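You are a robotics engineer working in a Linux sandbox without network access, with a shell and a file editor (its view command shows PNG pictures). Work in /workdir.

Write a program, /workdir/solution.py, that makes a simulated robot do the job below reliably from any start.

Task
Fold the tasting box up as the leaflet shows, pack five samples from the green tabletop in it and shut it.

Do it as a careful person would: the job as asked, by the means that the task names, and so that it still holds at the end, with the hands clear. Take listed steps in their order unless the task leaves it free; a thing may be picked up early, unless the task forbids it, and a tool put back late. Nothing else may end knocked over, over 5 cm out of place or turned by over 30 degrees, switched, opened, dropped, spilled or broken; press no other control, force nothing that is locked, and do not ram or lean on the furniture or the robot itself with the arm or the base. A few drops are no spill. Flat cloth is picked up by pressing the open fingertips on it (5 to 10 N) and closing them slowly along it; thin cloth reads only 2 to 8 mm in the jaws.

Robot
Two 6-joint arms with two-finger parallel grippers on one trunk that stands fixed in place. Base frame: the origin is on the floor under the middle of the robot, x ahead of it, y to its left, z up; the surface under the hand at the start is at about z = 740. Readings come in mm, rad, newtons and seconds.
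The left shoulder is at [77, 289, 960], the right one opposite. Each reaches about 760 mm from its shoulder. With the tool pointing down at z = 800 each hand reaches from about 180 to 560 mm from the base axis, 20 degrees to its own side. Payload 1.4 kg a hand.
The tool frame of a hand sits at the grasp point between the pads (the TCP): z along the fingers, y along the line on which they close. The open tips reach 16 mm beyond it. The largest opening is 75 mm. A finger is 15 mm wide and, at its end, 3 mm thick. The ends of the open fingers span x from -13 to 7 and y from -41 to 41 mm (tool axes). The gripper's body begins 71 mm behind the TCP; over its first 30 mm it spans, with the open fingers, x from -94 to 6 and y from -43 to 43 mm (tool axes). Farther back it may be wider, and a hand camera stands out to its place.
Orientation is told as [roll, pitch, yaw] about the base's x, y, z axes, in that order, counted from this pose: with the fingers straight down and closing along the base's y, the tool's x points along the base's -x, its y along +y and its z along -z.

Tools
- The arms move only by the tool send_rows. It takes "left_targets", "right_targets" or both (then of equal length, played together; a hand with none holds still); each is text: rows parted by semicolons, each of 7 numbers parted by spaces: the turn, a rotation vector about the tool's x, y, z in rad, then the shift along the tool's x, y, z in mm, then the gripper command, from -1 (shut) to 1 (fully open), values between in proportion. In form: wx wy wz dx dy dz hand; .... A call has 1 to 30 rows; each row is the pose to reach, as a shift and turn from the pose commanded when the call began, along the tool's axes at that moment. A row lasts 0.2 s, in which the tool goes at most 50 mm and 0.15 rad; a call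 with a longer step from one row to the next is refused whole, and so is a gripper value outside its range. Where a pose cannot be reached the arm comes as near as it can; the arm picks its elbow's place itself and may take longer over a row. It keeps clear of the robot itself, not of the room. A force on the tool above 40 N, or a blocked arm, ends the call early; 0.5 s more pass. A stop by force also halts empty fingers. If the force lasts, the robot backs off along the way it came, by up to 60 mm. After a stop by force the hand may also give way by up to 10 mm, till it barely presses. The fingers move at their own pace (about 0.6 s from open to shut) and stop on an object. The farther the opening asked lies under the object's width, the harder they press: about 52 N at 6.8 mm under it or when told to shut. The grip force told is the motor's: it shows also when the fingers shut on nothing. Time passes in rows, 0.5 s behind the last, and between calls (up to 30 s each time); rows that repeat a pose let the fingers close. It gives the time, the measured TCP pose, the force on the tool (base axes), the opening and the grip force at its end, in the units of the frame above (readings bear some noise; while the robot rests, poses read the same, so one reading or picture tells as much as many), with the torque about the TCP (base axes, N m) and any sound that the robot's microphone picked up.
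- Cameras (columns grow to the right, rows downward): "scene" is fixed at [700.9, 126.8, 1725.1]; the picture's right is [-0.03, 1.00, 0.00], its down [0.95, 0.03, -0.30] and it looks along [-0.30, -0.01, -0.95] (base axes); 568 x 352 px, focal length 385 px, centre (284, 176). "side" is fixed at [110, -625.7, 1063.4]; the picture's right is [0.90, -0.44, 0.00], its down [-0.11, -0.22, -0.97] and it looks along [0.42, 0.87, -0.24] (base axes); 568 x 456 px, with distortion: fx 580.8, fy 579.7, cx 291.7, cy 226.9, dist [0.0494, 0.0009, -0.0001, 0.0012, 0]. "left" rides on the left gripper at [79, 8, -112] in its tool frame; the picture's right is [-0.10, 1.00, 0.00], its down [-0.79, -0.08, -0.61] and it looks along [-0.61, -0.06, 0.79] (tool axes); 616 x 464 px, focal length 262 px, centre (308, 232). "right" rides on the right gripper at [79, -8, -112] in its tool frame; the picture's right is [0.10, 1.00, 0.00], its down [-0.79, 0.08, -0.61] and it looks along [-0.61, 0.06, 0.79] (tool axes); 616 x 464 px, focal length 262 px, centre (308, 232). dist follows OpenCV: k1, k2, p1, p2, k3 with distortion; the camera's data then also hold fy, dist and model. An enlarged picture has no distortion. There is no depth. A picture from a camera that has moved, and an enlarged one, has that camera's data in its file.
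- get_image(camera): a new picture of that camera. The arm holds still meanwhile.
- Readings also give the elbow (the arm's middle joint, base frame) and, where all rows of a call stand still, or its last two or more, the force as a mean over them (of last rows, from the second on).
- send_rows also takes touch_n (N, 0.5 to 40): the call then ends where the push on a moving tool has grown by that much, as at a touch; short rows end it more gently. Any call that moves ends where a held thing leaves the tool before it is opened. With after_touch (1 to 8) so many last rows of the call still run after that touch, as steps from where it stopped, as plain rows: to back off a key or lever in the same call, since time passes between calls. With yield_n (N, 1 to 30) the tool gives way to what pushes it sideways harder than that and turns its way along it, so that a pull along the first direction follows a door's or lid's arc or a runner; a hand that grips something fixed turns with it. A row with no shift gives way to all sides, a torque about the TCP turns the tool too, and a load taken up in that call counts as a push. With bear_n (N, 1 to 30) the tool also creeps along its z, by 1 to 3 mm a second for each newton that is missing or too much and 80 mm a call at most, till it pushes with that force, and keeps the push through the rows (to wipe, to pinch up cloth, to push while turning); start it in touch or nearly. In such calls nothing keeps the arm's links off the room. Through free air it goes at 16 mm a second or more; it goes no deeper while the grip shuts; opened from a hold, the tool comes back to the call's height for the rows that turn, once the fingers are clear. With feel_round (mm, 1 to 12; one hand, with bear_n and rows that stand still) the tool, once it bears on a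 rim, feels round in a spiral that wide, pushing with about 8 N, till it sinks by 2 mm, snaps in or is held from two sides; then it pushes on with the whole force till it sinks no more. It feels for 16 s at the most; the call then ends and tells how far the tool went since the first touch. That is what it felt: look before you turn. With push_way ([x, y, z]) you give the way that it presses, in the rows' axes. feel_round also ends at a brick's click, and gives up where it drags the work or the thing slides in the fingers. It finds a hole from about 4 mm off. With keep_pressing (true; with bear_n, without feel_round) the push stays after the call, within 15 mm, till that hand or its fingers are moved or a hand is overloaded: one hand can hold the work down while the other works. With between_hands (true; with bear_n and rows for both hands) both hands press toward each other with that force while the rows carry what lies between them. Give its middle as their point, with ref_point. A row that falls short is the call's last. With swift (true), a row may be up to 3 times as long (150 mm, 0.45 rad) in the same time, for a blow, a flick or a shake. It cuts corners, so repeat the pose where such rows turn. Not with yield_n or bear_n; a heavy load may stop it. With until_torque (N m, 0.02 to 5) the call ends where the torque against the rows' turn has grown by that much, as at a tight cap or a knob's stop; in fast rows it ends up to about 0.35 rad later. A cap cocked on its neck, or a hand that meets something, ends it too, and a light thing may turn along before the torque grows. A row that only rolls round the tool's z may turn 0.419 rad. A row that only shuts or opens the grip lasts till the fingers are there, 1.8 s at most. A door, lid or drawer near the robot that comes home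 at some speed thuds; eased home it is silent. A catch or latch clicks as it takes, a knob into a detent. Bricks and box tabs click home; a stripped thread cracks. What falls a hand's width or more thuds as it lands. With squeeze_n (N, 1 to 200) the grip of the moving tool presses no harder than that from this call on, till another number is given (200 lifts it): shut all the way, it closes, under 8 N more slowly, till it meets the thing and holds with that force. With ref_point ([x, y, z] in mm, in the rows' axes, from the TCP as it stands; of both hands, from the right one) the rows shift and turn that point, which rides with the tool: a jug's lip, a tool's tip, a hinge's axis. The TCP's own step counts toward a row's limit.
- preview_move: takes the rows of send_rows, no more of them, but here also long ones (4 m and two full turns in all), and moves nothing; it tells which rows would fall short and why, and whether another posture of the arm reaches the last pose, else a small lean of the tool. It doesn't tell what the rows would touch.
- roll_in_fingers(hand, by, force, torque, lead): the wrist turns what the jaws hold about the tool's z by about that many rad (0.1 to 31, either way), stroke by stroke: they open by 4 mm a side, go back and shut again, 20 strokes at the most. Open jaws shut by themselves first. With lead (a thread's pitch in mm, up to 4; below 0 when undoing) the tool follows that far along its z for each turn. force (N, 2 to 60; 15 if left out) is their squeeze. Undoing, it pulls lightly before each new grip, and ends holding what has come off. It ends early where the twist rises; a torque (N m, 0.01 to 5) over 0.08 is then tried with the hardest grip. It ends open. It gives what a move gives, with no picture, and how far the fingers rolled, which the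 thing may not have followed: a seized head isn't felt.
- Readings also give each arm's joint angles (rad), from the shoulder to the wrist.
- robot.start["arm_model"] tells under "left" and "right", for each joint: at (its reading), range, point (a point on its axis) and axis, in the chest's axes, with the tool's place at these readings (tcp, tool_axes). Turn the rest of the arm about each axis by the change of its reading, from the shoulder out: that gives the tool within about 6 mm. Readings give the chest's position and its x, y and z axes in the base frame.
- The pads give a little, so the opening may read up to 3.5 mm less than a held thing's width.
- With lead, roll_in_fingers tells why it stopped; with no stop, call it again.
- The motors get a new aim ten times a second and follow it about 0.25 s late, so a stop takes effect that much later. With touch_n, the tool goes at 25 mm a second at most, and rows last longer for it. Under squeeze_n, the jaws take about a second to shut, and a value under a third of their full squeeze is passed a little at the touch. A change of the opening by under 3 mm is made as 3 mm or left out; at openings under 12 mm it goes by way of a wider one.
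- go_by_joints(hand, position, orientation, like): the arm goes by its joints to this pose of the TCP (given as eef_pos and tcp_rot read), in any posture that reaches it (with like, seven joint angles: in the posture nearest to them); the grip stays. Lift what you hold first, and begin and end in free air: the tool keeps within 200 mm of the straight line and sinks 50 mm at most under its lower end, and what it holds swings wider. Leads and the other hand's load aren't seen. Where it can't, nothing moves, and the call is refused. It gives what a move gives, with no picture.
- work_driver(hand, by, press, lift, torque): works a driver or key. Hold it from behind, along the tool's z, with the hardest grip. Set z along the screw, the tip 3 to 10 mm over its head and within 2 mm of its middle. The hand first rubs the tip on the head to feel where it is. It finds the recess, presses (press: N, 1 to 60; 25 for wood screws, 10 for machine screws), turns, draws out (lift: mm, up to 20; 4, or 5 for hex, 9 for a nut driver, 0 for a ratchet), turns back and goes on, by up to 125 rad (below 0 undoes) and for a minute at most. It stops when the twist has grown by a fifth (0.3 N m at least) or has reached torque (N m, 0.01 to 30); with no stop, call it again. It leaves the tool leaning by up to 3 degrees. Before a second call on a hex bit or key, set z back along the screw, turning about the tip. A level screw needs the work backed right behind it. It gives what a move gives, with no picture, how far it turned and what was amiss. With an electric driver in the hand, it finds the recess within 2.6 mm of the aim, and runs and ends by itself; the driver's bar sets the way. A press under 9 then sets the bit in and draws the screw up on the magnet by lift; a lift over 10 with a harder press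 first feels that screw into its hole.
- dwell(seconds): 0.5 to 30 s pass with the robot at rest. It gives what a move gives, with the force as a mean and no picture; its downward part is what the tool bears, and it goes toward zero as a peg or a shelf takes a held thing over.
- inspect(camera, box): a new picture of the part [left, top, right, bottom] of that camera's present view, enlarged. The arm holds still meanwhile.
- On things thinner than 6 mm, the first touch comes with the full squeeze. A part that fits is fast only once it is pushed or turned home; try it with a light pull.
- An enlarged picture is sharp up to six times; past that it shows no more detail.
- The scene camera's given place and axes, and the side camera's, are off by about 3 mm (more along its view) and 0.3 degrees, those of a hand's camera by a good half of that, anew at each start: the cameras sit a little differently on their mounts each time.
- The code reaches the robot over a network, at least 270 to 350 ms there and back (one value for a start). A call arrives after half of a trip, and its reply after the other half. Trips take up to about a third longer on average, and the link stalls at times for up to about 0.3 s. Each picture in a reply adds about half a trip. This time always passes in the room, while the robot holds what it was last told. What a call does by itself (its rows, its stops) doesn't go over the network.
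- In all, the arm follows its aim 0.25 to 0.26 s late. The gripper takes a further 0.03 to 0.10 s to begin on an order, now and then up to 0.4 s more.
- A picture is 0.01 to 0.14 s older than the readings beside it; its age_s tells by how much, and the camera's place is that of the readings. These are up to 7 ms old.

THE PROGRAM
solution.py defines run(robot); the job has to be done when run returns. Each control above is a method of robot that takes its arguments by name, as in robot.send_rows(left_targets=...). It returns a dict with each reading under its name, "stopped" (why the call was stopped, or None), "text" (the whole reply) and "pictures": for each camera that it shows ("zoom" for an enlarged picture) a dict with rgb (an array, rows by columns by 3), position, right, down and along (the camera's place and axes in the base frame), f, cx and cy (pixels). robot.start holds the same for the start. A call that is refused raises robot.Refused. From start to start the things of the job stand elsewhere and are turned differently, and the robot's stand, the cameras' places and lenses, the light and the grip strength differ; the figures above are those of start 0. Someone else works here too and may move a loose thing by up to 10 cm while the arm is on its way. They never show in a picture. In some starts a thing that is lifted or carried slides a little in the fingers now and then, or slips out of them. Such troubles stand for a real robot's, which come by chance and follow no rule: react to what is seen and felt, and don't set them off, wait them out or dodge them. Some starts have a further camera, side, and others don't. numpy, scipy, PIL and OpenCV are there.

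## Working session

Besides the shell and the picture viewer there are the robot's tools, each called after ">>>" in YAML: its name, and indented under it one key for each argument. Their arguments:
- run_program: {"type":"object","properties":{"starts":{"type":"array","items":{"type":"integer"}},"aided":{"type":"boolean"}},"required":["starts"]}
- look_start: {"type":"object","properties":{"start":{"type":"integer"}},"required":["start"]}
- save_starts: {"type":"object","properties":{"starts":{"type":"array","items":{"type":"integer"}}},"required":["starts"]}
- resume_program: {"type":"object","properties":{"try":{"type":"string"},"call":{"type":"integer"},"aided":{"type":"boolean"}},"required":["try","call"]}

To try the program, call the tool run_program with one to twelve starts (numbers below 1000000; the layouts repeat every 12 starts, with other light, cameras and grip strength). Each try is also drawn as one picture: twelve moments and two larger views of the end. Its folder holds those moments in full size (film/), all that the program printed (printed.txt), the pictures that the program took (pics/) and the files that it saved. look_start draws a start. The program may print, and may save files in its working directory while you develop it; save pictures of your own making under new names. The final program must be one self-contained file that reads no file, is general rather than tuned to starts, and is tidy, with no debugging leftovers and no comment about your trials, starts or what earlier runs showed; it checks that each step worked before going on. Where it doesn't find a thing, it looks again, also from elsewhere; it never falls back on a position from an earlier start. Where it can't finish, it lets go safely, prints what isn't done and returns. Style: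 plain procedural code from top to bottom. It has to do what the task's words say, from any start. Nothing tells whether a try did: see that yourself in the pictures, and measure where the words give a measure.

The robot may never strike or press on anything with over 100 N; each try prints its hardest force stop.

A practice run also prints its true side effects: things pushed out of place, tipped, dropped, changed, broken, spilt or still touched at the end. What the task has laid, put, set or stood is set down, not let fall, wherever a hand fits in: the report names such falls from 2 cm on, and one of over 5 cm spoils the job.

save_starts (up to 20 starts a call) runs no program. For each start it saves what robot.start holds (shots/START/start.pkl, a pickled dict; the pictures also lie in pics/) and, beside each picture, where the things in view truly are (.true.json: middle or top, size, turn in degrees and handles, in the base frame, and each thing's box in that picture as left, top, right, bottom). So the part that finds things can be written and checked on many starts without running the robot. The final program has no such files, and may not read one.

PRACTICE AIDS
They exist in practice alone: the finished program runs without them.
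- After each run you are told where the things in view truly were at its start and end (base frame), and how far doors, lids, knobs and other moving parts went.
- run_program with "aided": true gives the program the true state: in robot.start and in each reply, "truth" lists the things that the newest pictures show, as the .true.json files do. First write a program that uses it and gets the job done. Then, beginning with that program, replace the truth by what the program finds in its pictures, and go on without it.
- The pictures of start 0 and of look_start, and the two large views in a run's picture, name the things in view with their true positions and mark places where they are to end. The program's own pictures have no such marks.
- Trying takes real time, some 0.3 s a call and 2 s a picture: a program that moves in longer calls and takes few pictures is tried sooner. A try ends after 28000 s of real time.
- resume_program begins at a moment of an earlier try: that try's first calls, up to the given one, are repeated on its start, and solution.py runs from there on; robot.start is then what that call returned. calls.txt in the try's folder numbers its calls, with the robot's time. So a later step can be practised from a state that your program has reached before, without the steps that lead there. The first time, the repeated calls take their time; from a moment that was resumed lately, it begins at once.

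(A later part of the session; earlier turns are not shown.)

```bash
cd /workdir && cat dev/final/f_fold.py
```

```text
# ---------------------------------------------------------------- steps 2 to 5: sides, ears, front wall

def let_go():
    """Drops what is queued, stops pushing, opens the jaws and draws the hands up, clear of the work and each other."""
    for hand, arm in S.arm.items():
        if arm.rows:
            forget_rows(hand)
    for hand in (R, L):
        for aside in (0, 0, 25, 40):
            arm = S.arm[hand]
            try:
                if hand == R and S.grip is not None:
                    release_tray()
                elif tip_height(here(hand)) < 170 or arm.width < 10 or aside:
                    glide(hand, shift(0, aside * SIGN[hand], 0) @ arm.aim, rows=2)
                    wait(hand, 3, min(75, opening(hand) + 22))
                    if reachable(hand, arm.aim @ shift(0, 0, -45), 0):
                        glide(hand, arm.aim @ shift(0, 0, -45), 15)
                    rise(hand, 110)
                play(200)
                break
            except Halted:
                forget_rows(hand)
                S.grip = None if hand == R else S.grip


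def persist(what, is_done, action, tries=4):
    """Repeats an action till it has worked."""
    for _ in range(tries):
        if is_done():
            return
        try:
            action()
        except Halted as why:
            print(f'{what}: {why}; looking again')
            let_go()
            look(unsure=S.doubt)
    if not is_done():
        raise Stuck(what)


def holds_card(hand):
    return 0.8 < opening(hand) < 12


def pinch(hand):
    wait(hand, 4, 0)
    play(200)
    if not holds_card(hand):
        raise Halted('the card was missed')


def side(s):
    return END[s] + ' side'


def astride(s, x, z, lean=0, width=75, box=None):
    """The left hand's jaws across side s: the inner fingertip x outside the crease, the tool leaning inward."""
    return tool((s * (SIDE_U + x), 10, z), -90, (-s * lean, 0), fingertip(-s, width), frame_of(box or S.box))


def side_spread(s):
    """How far out from its crease the side's edge stands."""
    angle = np.radians(S.box[side(s)])
    return SIDE_HEIGHT * np.cos(angle) + CARD / 2 * np.sin(angle)


def can_raise(s, box, spare=0):
    """Whether the side is in reach, with its crease on the table and its edge well on the table or well beyond it."""
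    return (over_table(s * SIDE_U, 10, box) > spare - 4 and not -8 - spare < over_table(s * 147, 10, box) < 14 + spare
            and all(reachable(L, astride(s, *stance, box), 0.02 + spare / 70 + 0.13 * (stance[2] > 0))
                    for stance in ((-17, 0, -2, 75), (-17, 66, 0, 75), (-17, 0, 27, 50), (-48, 0, 25, 24))))


def ear_grip(s, e, angle, box=None):
    """The left hand's pinch, from above, on an ear that is turned in by this angle."""
    frame = frame_of(box or S.box)
    reach, z, yaw = (30, 22, 90 * e) if s == NEAR else (44, 27, -90 * e)
    return (turn_about(apply(frame, (s * SIDE_U, e * EAR_V, 0)), Z, s * e * angle)
            @ tool((s * SIDE_U, e * (EAR_V + reach), z), yaw, at=(0, 0, 16), frame=frame))


def rock_side(s):
    """Catches the side's edge on one pad while the other fingertip presses the floor, and rocks the hand inward."""
    depth = min(30, 68 - side_spread(s))
    width = depth + side_spread(s) + 7
    on_table = over_table(s * (SIDE_U + width - depth), 10) > -5
    lean = -2 if on_table or depth > 20 else -5

    def pressing(T, inner, outer):
        return sum(wrench(T, -force * Z, apply(T, fingertip(k, width))) for k, force in ((-s, inner), (s, outer * on_table)))

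    glide(L, astride(s, -depth, 40, lean, width), 20, width=width)
    glide(L, astride(s, -depth, 12, lean, width), 10)
    wait(L, 2)
    glide(L, astride(s, -depth, 3, lean, width), 3)
    glide(L, push=pressing(S.arm[L].aim, 4, 3))
    wait(L, 1)
    play()
    width -= 7
    T = astride(s, -depth, 0, lean, width)
    glide(L, T, 3, push=pressing(T, 18, 5), width=0)
    wait(L, 6)
    play(14)
    x = s * apply(inv(frame_of(S.box)) @ here(L), fingertip(-s, opening(L)))[0] - SIDE_U
    for lean in [lean for lean in (10, 19, 27, 35) if lean < 20 or reachable(L, astride(s, x, 0, lean, 50), 0.14)]:
        width, slant, force = opening(L) - 2, np.radians(max(0, lean - 20) * 0.7), np.interp(lean, (20, 50), (19, 11))
        glide(L, astride(s, x, 0, lean, width), 10, 0.028, force * way(s * np.sin(slant), 0, -np.cos(slant)),
              at=fingertip(-s, width))
        play()
        if S.reply['left_grasp_force'] < 2 or opening(L) < 30:
            break
    glide(L, push=-6 * Z, at=fingertip(-s, width))
    width = min(75, opening(L) + 14)
    glide(L, astride(s, x, 3, lean, width), rows=3, width=width, at=fingertip(-s, width))
    glide(L, astride(s, x, 8), 8, width=75)


def crease_side(s):
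    """Pulls the half-raised side over toward the fingertip that presses the floor, and holds it there to set."""
    depth, inner = min(SIDE_HEIGHT - 5, 75 - side_spread(s)), fingertip(-s, 75)
    glide(L, astride(s, 9 - depth, 65), 20, width=75)
    wait(L, 1)
    glide(L, astride(s, 9 - depth, 14), 10)
    glide(L, astride(s, -2 - depth, 11), 4)
    wait(L, 1)
    glide(L, astride(s, -2 - depth, 3), 3)
    glide(L, push=-16 * Z, at=inner, rows=2)
    wait(L, 1)
    play()
    x = s * apply(inv(frame_of(S.box)) @ here(L), inner)[0] - SIDE_U
    widths = np.linspace(70, np.clip(-x / 1.33 - 6, 22, 30), 11)
    for lean, width in zip((2, 4, 7, 11, 15, 19, 22, 25, 25, 25, 25), widths):
        glide(L, astride(s, x, 1, lean, width), 10, 0.1, -16 * Z, width, 2, fingertip(-s, width))
    wait(L, 3)
    play(200)
    dwell(10)
    for lean, width in zip(np.linspace(20, 0, 5), np.linspace(widths[-1] + 9, 75, 5)):
        glide(L, astride(s, x, 1, lean, width), 15, push=-5 * Z, width=width, at=fingertip(-s, width))
    glide(L, astride(s, x, 8), rows=2)
    glide(L, astride(s, x + 6, 66), 20)


def raise_side(s):
    """Works on a side, with a look before each stroke, till it stands up by itself."""
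    name, creased = side(s), False
    S.doubt = (name,)
    for _ in range(12):
        travel(L, astride(s, -20, 66), 66, 75)
        moved = look(L, unsure=S.doubt)
        S.set[name] = creased and S.box[name] > 73
        if moved > 25 or S.set[name] or not can_raise(s, S.box, -2):
            return
        if S.box[name] < 42:
            rock_side(s)
            S.box[name] += 12
        else:
            crease_side(s)
            creased, S.box[name] = True, 80


def is_up(s):
    return S.set.get(side(s), False) and S.box[side(s)] > 60


def side_grip(s, v=0, lean=0, box=None):
    return tool((s * SIDE_U, v, 15), -90, (0, lean), frame=frame_of(box or S.box))


def take_side(s, v=0, lean=0):
    """The left hand pinches a raised side from above."""
    travel(L, shift(way(s * 6, 0, 55)) @ side_grip(s, v, lean), 70, 50)
    if look(L) > 15:
        raise Halted('the box has moved')
    glide(L, shift(way(s * 6, 0, 55)) @ side_grip(s, v, lean))
    glide(L, shift(way(s * 6, 0, 0)) @ side_grip(s, v, lean), 15)
    glide(L, side_grip(s, v, lean), rows=3, width=0)
    pinch(L)


def best_place(suits, handiest):
    """The place nearest to the handiest one (x, y, yaw) at which the box has room and that suits with the most to spare."""
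    x, y, yaw = handiest
    offsets = sorted(block(range(-30, 80, 5), range(-40, 100, 10), (0, 6, -6) if yaw > 30 else [0]).tolist(),
                     key=lambda by: np.linalg.norm(np.multiply(by, (1, 0.5, 3))))
    places = [{**S.box, 'x': x + dx, 'y': y + dy, 'yaw': yaw + turn} for dx, dy, turn in offsets]
    rooms = [room_around(box) * (over_table(0, 70, box) > 0) for box in places]
    for least, spare in ((26, 7), (14, 4), (5, 2), (2, 0)):
        for box, room in zip(places, rooms):
            if room > least and suits(box, spare):
                return box
    raise Stuck('no room for the box on the table')


def route(goal):
    """A place on the way to the goal, by which the box keeps clearest of other things."""
    def between(a, b, part):
        return {**a, **{key: a[key] + (b[key] - a[key]) * part for key in PLACE}}

    def room(via):
        return min(room_around(between(a, b, part)) for a, b in ((S.box, via), (via, goal)) for part in (0.2, 0.4, 0.6, 0.8))

    return max([between(S.box, goal, 0.5), {**S.box, 'y': goal['y']}, {**goal, 'y': S.box['y']},
                {**S.box, 'y': goal['y'], 'yaw': goal['yaw']}], key=lambda via: min(room(via), 20))


def slide(goal):
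    """Presses the box's floor with the shut fingers and slides it to the goal, without turning it."""
    def on_floor(box, z=3):
        return tool((-20, 35, z), -90, (-lean, lean / 2), frame=frame_of(box))

    S.doubt, via = (), route(goal)
    lean = lean_to_reach(L, lambda lean: tool((-20, 35, 70), -90, (-lean, lean / 2)))
    travel(L, on_floor(S.box, 70), 70, 0)
    if look(L) > 15:
        return
    glide(L, on_floor(S.box, 14), 15)
    glide(L, on_floor(S.box), 4)
    glide(L, push=-8 * Z, rows=2)
    for box in (via, goal):
        ahead = on_floor(box)[:3, 3] - S.arm[L].aim[:3, 3]
        push = 5 * ahead / (np.linalg.norm(ahead) + 2) - 8 * Z
        glide(L, push=push, rows=2)
        glide(L, on_floor(box), 10, push=push)
    wait(L, 2)
    glide(L, rows=2)
    rise(L, 70)
    S.box.update({key: goal[key] for key in PLACE})
    look(L)


def carry(goal, s):
    """Moves the box to the goal by a raised side."""
    S.doubt, via = (), route(goal)
    take_side(s)
    for box in (S.box, via, goal):
        glide(L, shift(0, 0, 4) @ side_grip(s, box=box), 15, 0.06)
    glide(L, side_grip(s, box=goal), 4)
    wait(L, 2)
    wait(L, 3, 40)
    rise(L, 75)
    S.box.update({key: goal[key] for key in PLACE})
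    look(L)


def move_box(goal):
    """Carries the box by the raised side that is best in reach, or else slides it."""
    def spare(s):
        return min(joints_for(L, shift(0, 0, up) @ side_grip(s, box=box))[1] for box in (S.box, goal) for up in (0, 55))

    sides = [s for s in END if is_up(s) and spare(s) > 0.03]
    if sides:
        carry(goal, max(sides, key=spare))
    else:
        slide({**goal, 'yaw': S.box['yaw']})


def is_near(goal, mm, degrees):
    return distance(S.box, goal) < mm and abs(S.box['yaw'] - goal['yaw']) < degrees


def work_on_sides():
    down = [s for s in (FAR, NEAR) if not is_up(s)]
    ready = [s for s in down if can_raise(s, S.box)]
    if ready:
        raise_side(max(ready, key=lambda s: S.box[side(s)] > 8))
    elif len(down) == 1:
        move_box(best_place(lambda box, spare: can_raise(down[0], box, spare), (395, 160, 0)))
    else:
        slide(best_place(lambda box, spare: can_raise(FAR, box, spare), (395, 160, S.box['yaw'])))


def raise_sides():
    persist('raising the sides', lambda: is_up(NEAR) and is_up(FAR), work_on_sides, 14)


def is_handy(box, spare=0):
    """Whether the ears and the front wall can be folded with the box at this place."""
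    return over_table(-75, -168, box) > 2 + spare / 2 and reachable(L, ear_grip(FAR, -1, 24, box), 0.03 + spare / 100)


def bring_to_work_place():
    goal = best_place(is_handy, (395, 160, 0))
    persist('moving the box', lambda: is_near(goal, 14, 5) and is_handy(S.box), lambda: move_box(goal))


def ear(s, e):
    return f"{END[s]} {'front' if e < 0 else 'back'} ear"


def press_strip(s):
    """The right hand presses the inner wall's strip, at this end, to the table."""
    point, yaw, lean = ((78, -168), 20, (3, -32)) if s == FAR else ((-75, -168), 135, (-15, -38))
    lean = next(((lean[0] - more, lean[1]) for more in range(0, 40, 3)
                 if reachable(R, tool((*point, 40), yaw, (lean[0] - more, lean[1])))), lean)
    travel(R, tool((*point, 40), yaw, lean), 70, 0)
    glide(R, tool((*point, 14), yaw, lean), 15)
    settle(R)
    glide(R, tool((*point, 3), yaw, lean), 5)
    glide(R, push=-12 * Z, rows=3)


def turn_ear(s, e):
    """The left hand pinches an ear from above and turns it in about its upright crease, far enough for it to stay."""
    def turned(angle):
        return ear_grip(s, e, angle)

    name, S.doubt, top = ear(s, e), (ear(s, e),), 148 if s == NEAR else 141
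    first = next((a for a in range(int(np.clip(S.box[name], 0, 60)), 63, 3) if reachable(L, turned(a), 0.04)), 24)
    out = way(s * (7 + 0.4 * max(0, first - S.box[name])), 0, 0)
    travel(L, shift(out + 55 * Z) @ turned(first), 75, 56)
    if look(L) > 15:
        raise Halted('the box has moved')
    glide(L, shift(out + 55 * Z) @ turned(first))
    glide(L, shift(out) @ turned(first), 15)
    glide(L, turned(first), rows=3, width=0)
    pinch(L)
    for angle in np.linspace(first, top, 11)[1:]:
        glide(L, turned(angle))
    wait(L, 3)
    dwell(8 if e > 0 else 1)
    held = holds_card(L)
    for angle in np.linspace(top, 85, 5)[1:]:
        glide(L, turned(angle))
    wait(L, 1)
    wait(L, 3, 30)
    rise(L, 78)
    S.box[name] = 80 if held else 35


def work_on_ears():
    bring_to_work_place()
    holder = None
    for s, e in ((NEAR, -1), (NEAR, 1), (FAR, 1), (FAR, -1)):
        if S.box[ear(s, e)] < 60:
            if holder != (NEAR if (s, e) == (FAR, -1) else FAR):
                holder = NEAR if (s, e) == (FAR, -1) else FAR
                glide(R, rows=2)
                play()
                press_strip(holder)
                play()
            turn_ear(s, e)
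    glide(R, rows=2)
    play()
    travel(R, tool((0, -230, 110), 0, (-15, -25)), 70, 75)
    look(L, unsure=EARS)


EARS = [ear(s, e) for s in END for e in (-1, 1)]


def turn_ears_in():
    persist('turning the ears in', lambda: min(S.box[name] for name in EARS) > 60, work_on_ears)


def raise_front():
    """The left hand tips the blank up so that a right finger gets under the front strip, which it then swings up."""
    def under(v, z, u=35):
        return tool((u, v, z), 0, (-back, -45), fingertip(-1, 75))

    S.doubt = ('front',)
    take_side(NEAR, 42, 23)
    S.box['x'] += max(0, 8 - over_table(-SIDE_U, 42))
    back = lean_to_reach(R, lambda lean: tool((35, -68, 74), 0, (-lean, -45), fingertip(-1, 75)))
    grip = side_grip(NEAR, 42, 23)
    glide(L, shift(way(24, 0, 100)) @ grip, 15)
    travel(R, under(-255, 60, 5), 70, 75)
    together()
    glide(R, under(-215, 40, 5), 20)
    glide(R, under(-195, 32, 5), 12)
    glide(R, under(-165, 32, 5), 12)
    wait(R, 1)
    together()
    glide(L, grip, rows=12)
    glide(R, under(-150, 32), rows=12)
    glide(L, push=-15 * Z, rows=2)
    together()
    for angle in np.radians((45, 60, 75, 90)):
        normal = np.array([0, np.sin(angle), np.cos(angle)])
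        _, v, z = (0, -WALL_V, 1.5) + 72 * np.array([0, -np.cos(angle), np.sin(angle)]) - 1.5 * normal
        glide(R, under(v, z), 8, push=way(*3 * normal), at=fingertip(-1, 75))
    wait(R, 2)
    for v, z in ((-120, 62), (-185, 55), (-225, 75)):
        glide(R, under(v, z), 14)
    wait(R, 2)
    S.box['front'] = 40
    look(R, unsure=S.doubt)


def roll_front():
    """A right finger rolls the strip over the ears and down inside, while the left hand holds the near side upright."""
    def leading(v, z, lean, width):
        return tool((35, v, z), 0, (-back, lean), fingertip(1, width))

    S.doubt = ()
    if not (S.arm[L].width == 0 and holds_card(L)):
        take_side(NEAR, 42, 23)
    grip, start = inv(frame_of(S.box)) @ S.arm[L].aim, S.box['y']
    while S.box['y'] > 70 and room_around({**S.box, 'y': S.box['y'] - 5}, 32) > 18:
        S.box['y'] -= 5
    if S.box['y'] < start:
        glide(L, shift(0, 0, 3) @ S.arm[L].aim, rows=2)
        glide(L, shift(0, 0, 3) @ frame_of(S.box) @ grip, 12)
    glide(L, frame_of(S.box) @ grip, push=-15 * Z, rows=3)
    travel(R, tool((35, -190, 66), 0, (-13, -32), fingertip(1, 16)), 60, 16)
    together()
    look(R, unsure=('front',))
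    back = lean_to_reach(R, lambda lean: tool((35, -42, 60), 0, (-lean, -5), fingertip(1, 56)), 13)
    glide(R, leading(-185, 58, -32, 16), 20)
    for v, z, lean, width, force in ((-158, 56, -32, 16, (0, 0)), (-135, 68, -30, 34, (1, 1)), (-108, 80, -28, 56, (1.5, 0.5)),
                                     (-82, 86, -25, 56, (3, 0)), (-62, 84, -22, 56, (3, -2)), (-47, 74, -16, 56, (2, -5)),
                                     (-42, 60, -8, 56, (0, -7)), (-42, 52, -5, 50, (-1, -9)), (-42, 45, -2, 44, (-1, -9)),
                                     (-45, 30, 0, 35, (0, -9)), (-51, 20, 0, 28, (0, -7)), (-56, 14, 0, 24, (0, -5))):
        glide(R, leading(v, z, lean, width), 7, push=way(0, *force), width=width, at=fingertip(1, width))
        wait(R, int(v > -100))
    glide(R, tool((35, -73, 13), 0, (-back, 0)), 3, width=0)
    wait(R, 4)
    play(200)
    S.box.update(front=90, top=85, inner=95)


def lock_front():
    """The right hand slides down the doubled wall with a light pinch till the tabs click into their slots."""
    back = lean_to_reach(R, lambda lean: tool((35, -73, 60), 0, (-lean, 0)), 13)

    def at(z):
        return tool((35, -73, z), 0, (-back, 0))

    wait(R, 3, 22)
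    glide(R, at(25), 8)
    wait(R, 2)
    play(200)
    wait(R, 7, 0)
    play(24)
    for z, force in ((21, 10), (17, 19), (13, 24), (9, 27), (6, 28)):
        glide(R, at(z), 2, push=-force * Z)
        wait(R, 2)
        play()
        if S.heard.count('click') >= 2:
            break
    glide(R, at(10), rows=2)


def work_on_front():
    if S.box['front'] < 22:
        return raise_front()
    S.heard = ''
    if S.box['front'] < 75:
        roll_front()
    else:
        travel(R, tool((35, -73, 70), 0, (-20, 0)), 70, 36)
        look(R)
        glide(R, tool((35, -73, 25), 0, (-20, 0)), 10)
    for _ in range(5):
        if S.heard.count('click') < 2:
            lock_front()
    if 'click' in S.heard:
        S.locked = {'front': 90, 'top': 83, 'inner': 97, **{name: 90 for s in END for name in (side(s), ear(s, -1))}}
        S.box.update(S.locked)
    wait(R, 3, 30)
    rise(R, 80, 15)
    travel(R, tool((30, -170, 110), 0, (-15, -25)), 80)
    together()
    glide(L, rows=2)
    wait(L, 3, 30)
    rise(L, 80)
    look(L, R)


def fold_front():
    persist('folding the front wall', lambda: S.locked, work_on_front, 5)
```

```bash
cd /workdir && cat dev/final/d_motion.py dev/final/a_kin.py | head -420
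```

```text
# ---------------------------------------------------------------- moving
# Rows are queued for each arm and then played together. Each command lies beyond the pose that is wanted
# by what the joints' friction and the wanted push will take up in the soft joints.

STIFFNESS = np.array([80, 80, 80, 10, 10, 10.0])
FRICTION = np.array([5, 7.3, 7.2, 9, 9.3, 10.8]) / 1000
FRICTION_PER_LOAD, SAG_PER_LOAD = 0.11, np.array([0, 0, 0.05, 0.02, 0, 0])
CORNERS = np.vstack(hand_parts(75))


class Halted(Stuck):
    """A move that ended early or cannot be made."""


def begin(robot):
    S.robot, S.reply, S.arm, S.heard, S.grip = robot, robot.start, {}, '', None
    for hand in SIGN:
        command = read_pose(robot.start, hand)
        S.arm[hand] = SimpleNamespace(command=command, errors=USUAL_ERRORS, width=75.0,
                                      mount=inv(command) @ camera_pose(robot.start['pictures'][hand]))
        forget_rows(hand)
        S.arm[hand].lost = False


def forget_rows(hand):
    arm = S.arm[hand]
    arm.command = read_pose(S.reply, hand)
    arm.aim, arm.joints, arm.rows, arm.lost = here(hand), joints_now(hand)[0], [], True
    arm.push, arm.slip, arm.trim = np.zeros(6), np.zeros(6), np.zeros(3)


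def joints_now(hand):
    """The joint readings, and the way each motor pulls (-1 to 1)."""
    q = solve_joints(hand, read_pose(S.reply, hand))[0]
    return q, np.tanh((solve_joints(hand, S.arm[hand].command)[0] - q) / 0.005)


def here(hand):
    return true_tool(hand, *joints_now(hand))


def opening(hand):
    return S.reply[hand + '_gripper_width']


def room_behind(T):
    """How far a hand in this pose stays ahead of the robot's trunk."""
    x, _, z = apply(T, CORNERS).T
    return (x - np.interp(z, (875, 910), (164, 129))).min()


def reachable(hand, T, margin=0.03):
    q, spare = joints_for(hand, T)
    return spare > margin and room_behind(chain(hand, q)[0]) > 100 * margin


def wrench(T, force, point):
    """A force at a point (both in the base frame) as force and torque at the TCP of pose T."""
    return np.r_[force, np.cross(point - T[:3, 3], force)]


def glide(hand, T=None, mm=30, rad=0.13, push=None, width=None, rows=1, at=TIP):
    """Queues a straight move of the tool's point `at`, in steps of mm and rad, building up a force there or a wrench."""
    arm = S.arm[hand]
    T = arm.aim if T is None else T
    push = np.zeros(6) if push is None else wrench(T, push, apply(T, at)) if len(push) == 3 else push
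    arm.width = arm.width if width is None else width
    count = max(rows, steps(arm.aim, T, mm, rad))
    for part in np.arange(1, count + 1) / count:
        q, margin = joints_for(hand, shift(arm.trim) @ blend(arm.aim, T, part, at))
        if margin < -0.02:
            raise Halted(f'the {hand} hand cannot reach there')
        arm.slip, arm.joints = np.clip(arm.slip + (q - arm.joints) / 0.004, -1, 1), q
        torques, weight = jacobian(hand, q).T @ (arm.push + (push - arm.push) * part) / 1000, weight_torques(hand, q)
        friction = FRICTION + FRICTION_PER_LOAD * np.abs(weight - torques) / STIFFNESS - arm.errors[12:18] / 1000
        command = chain(hand, q + friction * arm.slip + (torques - SAG_PER_LOAD * weight) / STIFFNESS)[0]
        last, command = last_row(hand), shift(max(0, -room_behind(command)), 0, 0) @ command
        pieces = steps(last, command, 48, 0.145)
        arm.rows += [(blend(last, command, (k + 1) / pieces), arm.width) for k in range(pieces)]
    arm.aim, arm.push = T, push


def last_row(hand):
    arm = S.arm[hand]
    return arm.rows[-1][0] if arm.rows else arm.command


def wait(hand, count, width=None):
    arm = S.arm[hand]
    arm.width = arm.width if width is None else width
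    arm.rows += [(last_row(hand), arm.width)] * count


def together():
    """Makes the rows that are queued next begin at the same time for both hands."""
    count = max(len(arm.rows) for arm in S.arm.values())
    for hand, arm in S.arm.items():
        wait(hand, count - len(arm.rows))


def play(squeeze=None):
    """Sends all queued rows."""
    while any(arm.rows for arm in S.arm.values()):
        arms = {hand: arm for hand, arm in S.arm.items() if arm.rows}
        count, call = min(30, max(len(arm.rows) for arm in arms.values())), {}
        for hand, arm in arms.items():
            rows, arm.rows = (arm.rows + arm.rows[-1:] * count)[:count], arm.rows[count:]
            moves = [(inv(arm.command) @ T, np.clip(width / 37.5 - 1, -1, 1)) for T, width in rows]
            call[hand + '_targets'] = ';'.join(' '.join(f'{x:.5f}' for x in (*turn_vector(T), *T[:3, 3], grip))
                                               for T, grip in moves)
            arm.command = rows[-1][0]
        S.reply = S.robot.send_rows(**call, **({'squeeze_n': squeeze} if squeeze else {}))
        S.heard += str(S.reply.get('heard', ''))
        if S.reply['stopped'] or any('out of reach' in key for key in S.reply):
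            for hand in arms:
                forget_rows(hand)
            raise Halted(S.reply['stopped'] or 'a pose was out of reach')


def dwell(seconds):
    play()
    S.reply = S.robot.dwell(seconds=seconds)


def settle(hand):
    """In free air: trims the commands till the readings show the fingertips at their aim."""
    arm = S.arm[hand]
    for _ in range(4):
        wait(hand, 2)
        play()
        miss = apply(arm.aim, TIP) - apply(here(hand), TIP)
        if np.linalg.norm(miss) < 2.5 or joints_for(hand, shift(arm.trim + miss) @ arm.aim)[1] < 0.01:
            return
        arm.trim = arm.trim + 0.7 * miss
        glide(hand)


def tip_height(T):
    return apply(T, TIP)[2] - TABLE


def rise(hand, height, mm=25):
    """Queues a move straight up, or as far up as the arm gets, till the fingertips are that high."""
    start = S.arm[hand].aim
    for up in np.arange(height - tip_height(start), 0, -10):
        if joints_for(hand, shift(0, 0, up) @ start)[1] > 0:
            return glide(hand, shift(0, 0, up) @ start, mm)


def regain(hand):
    """After a halt the commanded pose is unknown: commands the present one anew."""
    arm = S.arm[hand]
    play()
    command = chain(hand, joints_for(hand, arm.aim)[0])[0]
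    S.reply = S.robot.go_by_joints(hand=hand, position=command[:3, 3].tolist(),
                                   orientation=Rotation.from_matrix(command[:3, :3] @ DOWN).as_euler('xyz').tolist())
    arm.command, arm.slip, arm.lost = command, np.zeros(6), False


def swing(hand, T, width=None):
    """Queues a move by the joints, along which the fingertips sink no lower than on a straight line."""
    start = S.arm[hand].aim
    a, (b, margin) = joints_for(hand, start)[0], joints_for(hand, T)
    if margin < -0.02:
        raise Halted(f'the {hand} hand cannot reach there')
    count = max(steps(start, T, 42, 0.135), int(np.abs(b - a).max() / 0.135) + 1)
    for part in np.arange(1, count + 1) / count:
        P = true_tool(hand, a + (b - a) * part)
        up = max(0, tip_height(start) * (1 - part) + tip_height(T) * part - tip_height(P))
        clear = shift(max(0, min(30, room_behind(start), room_behind(T)) - room_behind(P)), 0, up) @ P
        glide(hand, clear if joints_for(hand, clear)[1] > 0 else P, 50, 0.15, width=width)
    S.arm[hand].aim = T


def travel(hand, T, height=90, width=None):
    """Queues a move to T through free air, with the fingertips at least that high on the way."""
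    rise(hand, height)
    S.arm[hand].trim = np.zeros(3)
    if S.arm[hand].lost:
        regain(hand)
    over = next((P for P in (shift(0, 0, up) @ T for up in np.arange(height - tip_height(T), 0, -10))
                 if joints_for(hand, P)[1] > 0.02), T)
    swing(hand, over, width)
    if over is not T:
        glide(hand, T)


def leaning(yaw, lean):
    """A tool that points down, turned by yaw, with its top leaning by (x, y) degrees."""
    return Rotation.from_rotvec([-lean[1], lean[0], 0], degrees=True).as_matrix() @ rot(Z, np.radians(yaw)) @ DOWN


def tool(point, yaw=0, lean=(0, 0), at=TIP, frame=None):
    """The pose with the tool's point `at` on a point of the box's frame."""
    return (frame_of(S.box) if frame is None else frame) @ pose(leaning(yaw, lean), point) @ shift(-np.asarray(at))


def lean_to_reach(hand, pose_for, least=0):
    """The least lean toward the robot, in degrees, at which the hand reaches pose_for(lean) with some to spare."""
    return next((lean for lean in range(least, 46, 2) if reachable(hand, pose_for(lean), 0.06)), least)


def way(*vector):
    """A vector along the box's axes, in the base frame."""
    return frame_of(S.box)[:3, :3] @ vector


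def park(hand, height=190, out=0):
    s = SIGN[hand]
    travel(hand, tool((280, (480 + out) * s, 195), 40 * s, frame=shift(0, 0, TABLE)), height, 75)
"""Folds the tasting box as its leaflet shows, packs five samples in it and shuts it.

Lengths are in mm. The box's frame has its origin under the middle of its floor, u along the front wall
(the 'near' end at -u, the 'far' end at +u), v from the front wall toward the lid, and z up.
"""
from types import SimpleNamespace

import cv2
import numpy as np
from scipy import ndimage
from scipy.optimize import least_squares
from scipy.spatial import cKDTree
from scipy.spatial.transform import Rotation

L, R = 'left', 'right'
SIGN = {L: 1.0, R: -1.0}
TABLE = 740.0
S = SimpleNamespace()


class Stuck(Exception):
    """A step that could not be done."""


# ---------------------------------------------------------------- poses

DOWN = np.diag([-1.0, 1.0, -1.0])
X, Y, Z = np.eye(3)


def pose(turn=None, place=(0, 0, 0)):
    T = np.eye(4)
    if turn is not None:
        T[:3, :3] = turn
    T[:3, 3] = place
    return T


def shift(*by):
    return pose(None, np.hstack(by))


def inv(T):
    return pose(T[:3, :3].T, -T[:3, :3].T @ T[:3, 3])


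def apply(T, points):
    return np.asarray(points, float) @ T[:3, :3].T + T[:3, 3]


def rot(axis, rad):
    x, y, z = axis
    K = np.array([[0, -z, y], [z, 0, -x], [-y, x, 0]])
    return np.eye(3) + np.sin(rad) * K + (1 - np.cos(rad)) * K @ K


def turn_about(point, axis, degrees):
    turn = rot(axis, np.radians(degrees))
    return pose(turn, point - turn @ point)


def from_vector(x):
    return pose(Rotation.from_rotvec(x[:3]).as_matrix(), x[3:6])


def turn_vector(T):
    return Rotation.from_matrix(T[:3, :3]).as_rotvec()


def blend(A, B, part, at=(0, 0, 0)):
    """The pose that far from A to B, with the tool's point `at` on a straight line."""
    turn = A[:3, :3] @ Rotation.from_rotvec(turn_vector(inv(A) @ B) * part).as_matrix()
    return pose(turn, (1 - part) * apply(A, at) + part * apply(B, at) - turn @ at)


def steps(A, B, mm, rad):
    D = inv(A) @ B
    return int(max(1, np.ceil(np.linalg.norm(D[:3, 3]) / mm), np.ceil(np.linalg.norm(turn_vector(D)) / rad)))


# ---------------------------------------------------------------- the arms

JOINT_LOW = np.array([-2.583, -1.536, 0.035, -1.536, 0.035, -2.059])
JOINT_HIGH = np.array([3.019, 2.059, 3.054, 1.536, 3.107, 2.059])
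JOINT_ZERO = np.array([0, 0, np.pi / 2, 0, np.pi / 2, 0])
JOINT_PLACES = np.array([[0, 0, 0], [20, 0, 0], [20, 0, 264], [265, 0, 324], [339, 0, 324], [339, 0, 324.0]])
TOOL_AT_ZERO = pose(rot(Y, np.pi / 2), (505.3, 0, 280))
LINK_KG = np.array([0, 1.47, 0.98, 0.47, 0.4, 0.7])


def arm_base(hand):
    return np.array([60, 300 * SIGN[hand], 960])


def chain(hand, q):
    """The tool's pose for these joint angles, and a point and the direction of each joint's axis."""
    s = SIGN[hand]
    T, places, axes = shift(arm_base(hand)), [], []
    for place, axis, rad in zip(JOINT_PLACES, (-s * Z, Y, Y, Y, s * Z, -s * X), q - JOINT_ZERO):
        places.append(apply(T, place))
        axes.append(T[:3, :3] @ axis)
        T = T @ turn_about(place, axis, np.degrees(rad))
    return T @ TOOL_AT_ZERO, np.array(places), np.array(axes)


def jacobian(hand, q):
    T, places, axes = chain(hand, q)
    return np.vstack([np.cross(axes, T[:3, 3] - places).T, axes.T])


def weight_torques(hand, q):
    T, places, axes = chain(hand, q)
    middles = np.vstack([places[0], (places[1:4] + places[2:5]) / 2, places[4] + np.outer([10, 80], T[:3, 2])])
    levers = np.cumsum((LINK_KG[:, None] * middles)[::-1], 0)[::-1] - np.cumsum(LINK_KG[::-1])[::-1, None] * places
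    return (np.cross(levers, -9.81e-3 * Z) * axes).sum(1)


def solve_joints(hand, T):
    """Elbow-up joint angles for a tool pose, and how far (rad, or mm / 100) they stay within the arm's limits."""
    s = SIGN[hand]
    wrist = T[:3, 3] - 166.3 * T[:3, 2] - 44 * T[:3, 0] - arm_base(hand)
    bearing = np.arctan2(wrist[1], wrist[0])
    turn = rot(Z, -bearing) @ T[:3, :3]
    swing = np.arcsin(np.clip(turn[1, 2], -1, 1))
    pitch = (np.arctan2(-turn[2, 2], turn[0, 2]) + np.pi / 2) % (2 * np.pi) - np.pi / 2
    x = rot(Z, -swing) @ rot(Y, -pitch) @ turn[:, 0]
    out, up = np.hypot(*wrist[:2]) - 20 - 74 * np.cos(pitch), wrist[2] + 74 * np.sin(pitch)
    upper, fore, span = 264.0, np.hypot(245, 60), np.hypot(out, up)
    bend = np.arccos(np.clip((span ** 2 - upper ** 2 - fore ** 2) / (2 * upper * fore), -1, 1))
    shoulder = np.arctan2(out, up) - np.arctan2(fore * np.sin(bend), upper + fore * np.cos(bend))
    elbow = bend + np.arctan2(60, 245)
    q = np.array([-s * bearing, shoulder, elbow, pitch - shoulder - elbow + np.pi / 2, np.pi / 2 + s * swing,
                  -s * np.arctan2(x[1], -x[2])])
    return q, min((q - JOINT_LOW).min(), (JOINT_HIGH - q).min(), (upper + fore - span) / 100)


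# What sets the true hand apart from its reading, in mrad and mm: joint offsets, sag per N m of weight,
# backlash, the place of the arm's base, and the camera's place on its mount.
USUAL_ERRORS = np.r_[np.zeros(6), 0, 1, 1, 8, 17, 0, -3.7, -1.2, -0.8, -0.8, -0.8, -0.5, 0, -19, 0, 0, 0, -3, np.zeros(6)]
ERROR_SPREAD = np.r_[8, 10, 10, 30, 30, 30, 0.01, 1, 1, 5, 10, 0.01, [1] * 6, 8, 10, 8, 12, 10, 6, [3] * 3, [1.7] * 3]


def true_tool(hand, q, drag=0, errors=None):
    """Where the tool truly is at these joint readings; drag (-1 to 1) is the way each motor last pulled."""
    e = S.arm[hand].errors if errors is None else errors
    T = chain(hand, q + (e[:6] + e[6:12] * weight_torques(hand, q) + e[12:18] * drag) / 1000)[0]
    return shift(arm_base(hand)) @ from_vector(np.r_[e[18:21] / 1000, e[21:24]]) @ shift(-arm_base(hand)) @ T


def joints_for(hand, T):
    """The joint readings at which the tool truly has this pose, and their margin."""
    aim = T
    for _ in range(2):
        aim = aim @ inv(true_tool(hand, solve_joints(hand, aim)[0])) @ T
    return solve_joints(hand, aim)


def read_pose(reply, hand):
    turn = Rotation.from_euler('xyz', reply[hand + '_tcp_rot']).as_matrix() @ DOWN
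    return pose(turn, reply[hand + '_eef_pos'])


# ---------------------------------------------------------------- the hands' shape, in the tool's frame

TIP = np.array([-3.0, 0, 16])


def fingertip(side, width):
    return TIP + (0, side * width / 2, 0)


def block(xs, ys, zs):
    return np.array([(x, y, z) for x in xs for y in ys for z in zs], float)


def hand_parts(width):
    """The corners of convex parts: two fingers, their carriages, the body, the motor and the camera."""
    finger = np.vstack([block((-13, 7), (0, 3), [16]), block((-94, 6), (0, 23), [-49])])
    carriage = block((-94, 6), (0, 25), (-49, -65))
    parts = [(part + (0, width / 2, 0)) * (1, side, 1) for part in (finger, carriage) for side in (1, -1)]
    return parts + [block((-94, 6), (-43, 43), (-62, -80)), block((-74, -14), (-30, 30), (-80, -150)),
                    block((64, 94), (-22, 22), (-96, -128))]
```

```bash
cd /workdir && cat vb.sh lv.sh; grep -n "#\|front" runs/055_start3/printed.txt | head -30; ./vb.sh 055_start3 259 310
```

```text
#!/bin/bash
# vb.sh RUN from to : compact verbose log between call numbers
awk -v a=$2 -v b=$3 '{ if (match($0,/#[0-9]+/)) n=substr($0,RSTART+1,RLENGTH-1)+0; if (n>=a && n<=b) print }' /workdir/runs/$1/verb.txt | sed -E 's/^ *[0-9]+ +//; s/\| TRUE \[\(\[([0-9-]+)\.0, ([0-9-]+)\.0, [0-9]+\.0\], ([0-9-]+)\.0, ([0-9.-]+)\)\]/|\1,\2,\3/; s/ +/ /g; s/\[ /[/g; s/\.0 / /g; s/the force on the tool passed its limit.*/FORCE/' | cut -c1-${W:-170}
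#!/bin/bash
# lv.sh RUN a b : log without the locked creases
W=400 /workdir/vb.sh $1 $2 $3 | sed -E 's/ (ns|fs|nfe|ffe|nbe|fbe|front|top|inner|iw|wt)=[0-9]+//g; s/ fw=90//; s/ N[0-9]+//g' | cut -c1-${W:-170}
2:folding the front wall: stopped in row 5 (right hand): the arm was blocked; the commanded pose is now the measured one; looking again
3:STUCK in fold_front folding the front wall rs#68 tei#210 ff#259
#259 look l moved 3: ns=77 nfe=80 nbe=80 fs=81 ffe=79 fbe=85 x=427 y=195 yaw=-0 |430,200,0 ffe=78 fs=77 nfe=82 fbe=84 ns=75 nbe=87
==== #259 fold_front
#260 take_side l[-103 43 69] e[0 1 -1] F[6 -2 -2] w50 N0 |430,200,0 nbe=87 ns=75 nfe=82 fbe=84
#262 look l moved 0: ns=76 nfe=82 nbe=80 fs=78 ffe=79 fbe=85 x=427 y=195 yaw=0 |430,200,0 nbe=87 ns=75 nfe=82 fbe=84
#263 pinch l[-99 41 16] e[-2 -1 1] F[-6 -1 2] w2.2 N53 |427,199,0 nbe=87 ns=90 nfe=82 fbe=84
#266 raise_front l[-88 44 15] e[9 2 0] F[1 3 16] w2.2 N53 r[29 -198 96] e[-5 1 -6] F[9 4 -2] w74.9 N0 |456,206,3 nbe=87 ns=88 iw=1 wt=1 nfe=84 fw=39 ffe=78
#268 look r moved 14: front=40 ns=76 nfe=82 nbe=80 fs=78 ffe=79 fbe=83 x=453 y=202 yaw=3 |456,206,3 nbe=87 ns=88 iw=1 wt=1 nfe=84 fw=39 ffe=78
#269 roll_front l[-107 45 15] e[0 4 0] F[-2 4 16] w2.2 N53 r[34 -201 59] e[-2 -5 -3] F[7 1 -1] w16.2 N0 |443,87,0 nbe=87 ns=90 iw=1 wt=1 nfe=86 fw=39 ffe=78
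#271 look r moved 13: front=40 ns=78 nfe=84 nbe=80 fs=77 ffe=79 fbe=82 x=440 y=84 yaw=-0 |443,87,0 nbe=87 ns=90 iw=1 wt=1 nfe=86 fw=39 ffe=78
#273 roll_front r[37 -66 55] e[2 7 42] F[6 5 12] w0 N43 |444,88,0 wt=87 nbe=87 iw=1 ns=90 fw=90 ffe=100 nfe=90 fs=89
#274 lock_front r[38 -72 55] e[3 1 30] F[9 5 9] w22 N0 |444,88,1 wt=91 nbe=87 iw=4 ns=90 fw=90 ffe=98 nfe=90 fs=90
#275 lock_front r[38 -66 57] e[3 7 32] F[7 6 9] w0 N44 |444,88,1 wt=85 nbe=87 iw=3 ns=90 fw=88 ffe=93 fs=88 nfe=90
#276 lock_front r[37 -64 53] e[2 9 32] F[3 1 22] w0 N44 |444,88,1 wt=98 nbe=87 iw=3 ns=90 fw=91 ffe=94 fs=91 nfe=90
#277 send_rows STOP stopped in row 5 (right hand): the arm was blocked; the commanded pose is now the measured one {'stopped in row 5 (right hand)': 'the arm was blocked;
#278 let_go r[24 -73 94] e[-1 -8 -16] F[2 1 -2] w22 N0 |444,88,1 nbe=87 iw=2 ns=90 wt=63 fw=66 ffe=83 nfe=88 fs=77
#279 let_go l[-72 45 142] e[24 -11 32] F[-2 -1 -3] w24.1 N0 |468,91,-2 iw=2 wt=56 fw=53 nfe=82 ffe=78 nbe=87 ns=75 fs=76 fbe=84
#280 look moved 25: front=90 top=85 inner=95 ns=79 nfe=84 nbe=81 fs=76 ffe=78 fbe=82 x=465 y=89 yaw=-2 |468,91,-2 iw=2 wt=56 fw=53 nfe=82 ffe=78 nbe=87 ns=75 fs=76 fbe=84
#282 work_on_front r[41 -69 77] e[6 4 7] F[0 1 2] w36 N0 |468,91,-2 iw=1 wt=54 ffe=78 fw=48 fs=76 nfe=82 nbe=87 ns=75 fbe=84
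#284 look r moved 0: front=92 top=85 inner=95 ns=79 nfe=85 nbe=81 fs=74 ffe=82 fbe=84 x=465 y=89 yaw=-2 |468,91,-2 iw=1 wt=54 ffe=78 fw=48 fs=76 nfe=82 nbe=87 ns=75 fbe=8
#285 lock_front r[36 -71 26] e[1 2 1] F[-10 -7 1] w22 N0 |468,91,-2 fw=41 wt=49 ffe=78 nfe=82 fs=76 nbe=87 ns=75 fbe=84
#286 lock_front r[35 -72 26] e[0 1 1] F[-2 -1 1] w0 N34 |468,91,-2 fw=41 wt=49 ffe=78 nfe=82 fs=76 nbe=87 ns=75 fbe=84
#287 lock_front r[26 -76 6] e[-9 -3 -15] F[3 3 10] w0 N34 |469,91,-2 fw=38 wt=49 ffe=78 nfe=82 fs=77 nbe=87 ns=75 fbe=84
#288 lock_front r[23 -75 3] e[-12 -2 -14] F[-8 -5 19] w0 N34 |469,91,-2 fw=38 wt=49 ffe=79 nfe=82 fs=79 nbe=87 ns=75 fbe=84
#289 lock_front r[21 -75 2] e[-14 -2 -11] F[-4 -3 23] w0 N34 |469,91,-2 fw=38 wt=49 ffe=79 nfe=82 fs=79 nbe=87 ns=75 fbe=84
#290 lock_front r[19 -77 -2] e[-16 -4 -11] F[-7 -4 26] w0 N34 |469,91,-2 fw=38 wt=49 ffe=79 nfe=82 fs=79 nbe=87 ns=75 fbe=84
#291 lock_front r[24 -73 5] e[-11 0 -1] F[5 4 4] w0 N34 |469,91,-2 fw=39 wt=48 ffe=78 nfe=82 fs=77 nbe=87 ns=75 fbe=84
#292 lock_front r[65 -44 146] e[30 29 121] F[4 3 -3] w22 N0 |469,91,-2 nbe=87 ffe=78 ns=75 wt=48 fs=77 fw=40 nfe=82 fbe=84
#293 lock_front r[64 -45 146] e[29 28 121] F[3 3 -2] w0 N21 |469,91,-2 nbe=87 ffe=78 ns=75 wt=48 fs=77 fw=40 nfe=82 fbe=84
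#294 lock_front r[58 -51 103] e[23 22 82] F[2 1 2] w0 N22 |469,91,-2 ffe=78 wt=48 fw=40 fs=77 nbe=87 ns=75 nfe=82 fbe=84
#295 lock_front r[42 -61 55] e[7 12 38] F[-1 -1 2] w0 N22 |469,91,-2 ffe=78 wt=48 fw=40 fs=77 nfe=82 nbe=87 ns=75 fbe=84
#296 lock_front r[33 -68 29] e[-2 5 16] F[-4 -4 2] w0 N22 |469,91,-2 fw=40 wt=48 ffe=78 nfe=82 fs=77 nbe=87 ns=75 fbe=84
#297 lock_front r[27 -72 12] e[-8 1 3] F[-2 -2 2] w0 N22 |469,91,-2 fw=40 wt=48 ffe=78 nfe=82 fs=77 nbe=87 ns=75 fbe=84
#298 lock_front r[23 -74 7] e[-12 -1 1] F[-4 -3 4] w0 N22 |469,91,-2 fw=40 wt=50 ffe=78 nfe=82 fs=77 nbe=87 ns=75 fbe=84
#299 lock_front r[66 -43 151] e[31 30 126] F[2 1 -2] w22 N0 |469,91,-2 nbe=87 ffe=78 ns=75 wt=50 fs=77 fw=40 nfe=82 fbe=84
#300 lock_front r[65 -44 152] e[30 29 127] F[0 0 -2] w0 N33 |469,91,-2 nbe=87 ffe=78 ns=75 wt=50 fs=77 fw=40 nfe=82 fbe=84
#301 lock_front r[59 -49 109] e[24 24 88] F[0 0 1] w0 N33 |469,91,-2 ffe=78 wt=50 fw=40 fs=77 nbe=87 ns=75 nfe=82 fbe=84
#302 lock_front r[41 -61 56] e[6 12 39] F[1 2 2] w0 N33 |469,91,-2 ffe=78 wt=50 fw=40 fs=77 nfe=82 nbe=87 ns=75 fbe=84
#303 lock_front r[32 -67 29] e[-3 6 16] F[-3 -2 2] w0 N32 |469,91,-2 fw=40 wt=50 ffe=78 nfe=82 fs=77 nbe=87 ns=75 fbe=84
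#304 lock_front r[26 -72 10] e[-9 1 1] F[-5 -4 2] w0 N33 |469,91,-2 fw=40 wt=50 ffe=78 nfe=82 fs=77 nbe=87 ns=75 fbe=84
#305 lock_front r[25 -74 7] e[-10 -1 1] F[-6 -3 3] w0 N33 |469,91,-2 fw=40 wt=51 ffe=78 nfe=82 fs=77 nbe=87 ns=75 fbe=84
#306 lock_front r[66 -44 152] e[31 29 127] F[4 4 -1] w22 N0 |469,91,-2 nbe=87 ffe=78 ns=75 wt=51 fs=77 fw=41 nfe=82 fbe=84
#307 lock_front r[65 -45 152] e[30 28 127] F[9 6 1] w0 N33 |469,91,-2 nbe=87 ffe=78 ns=75 wt=51 fs=77 fw=41 nfe=82 fbe=84
#308 lock_front r[58 -52 107] e[23 21 86] F[2 2 2] w0 N33 |469,91,-2 ffe=78 wt=51 fw=41 fs=77 nbe=87 ns=75 nfe=82 fbe=84
#309 lock_front r[42 -62 53] e[7 11 36] F[-3 -3 2] w0 N33 |469,91,-2 ffe=78 fw=41 wt=51 fs=77 nfe=82 nbe=87 ns=75 fbe=84
#310 lock_front r[34 -67 31] e[-1 6 18] F[-2 -1 2] w0 N33 |469,91,-2 fw=41 wt=51 ffe=78 nfe=82 fs=77 nbe=87 ns=75 fbe=84
```

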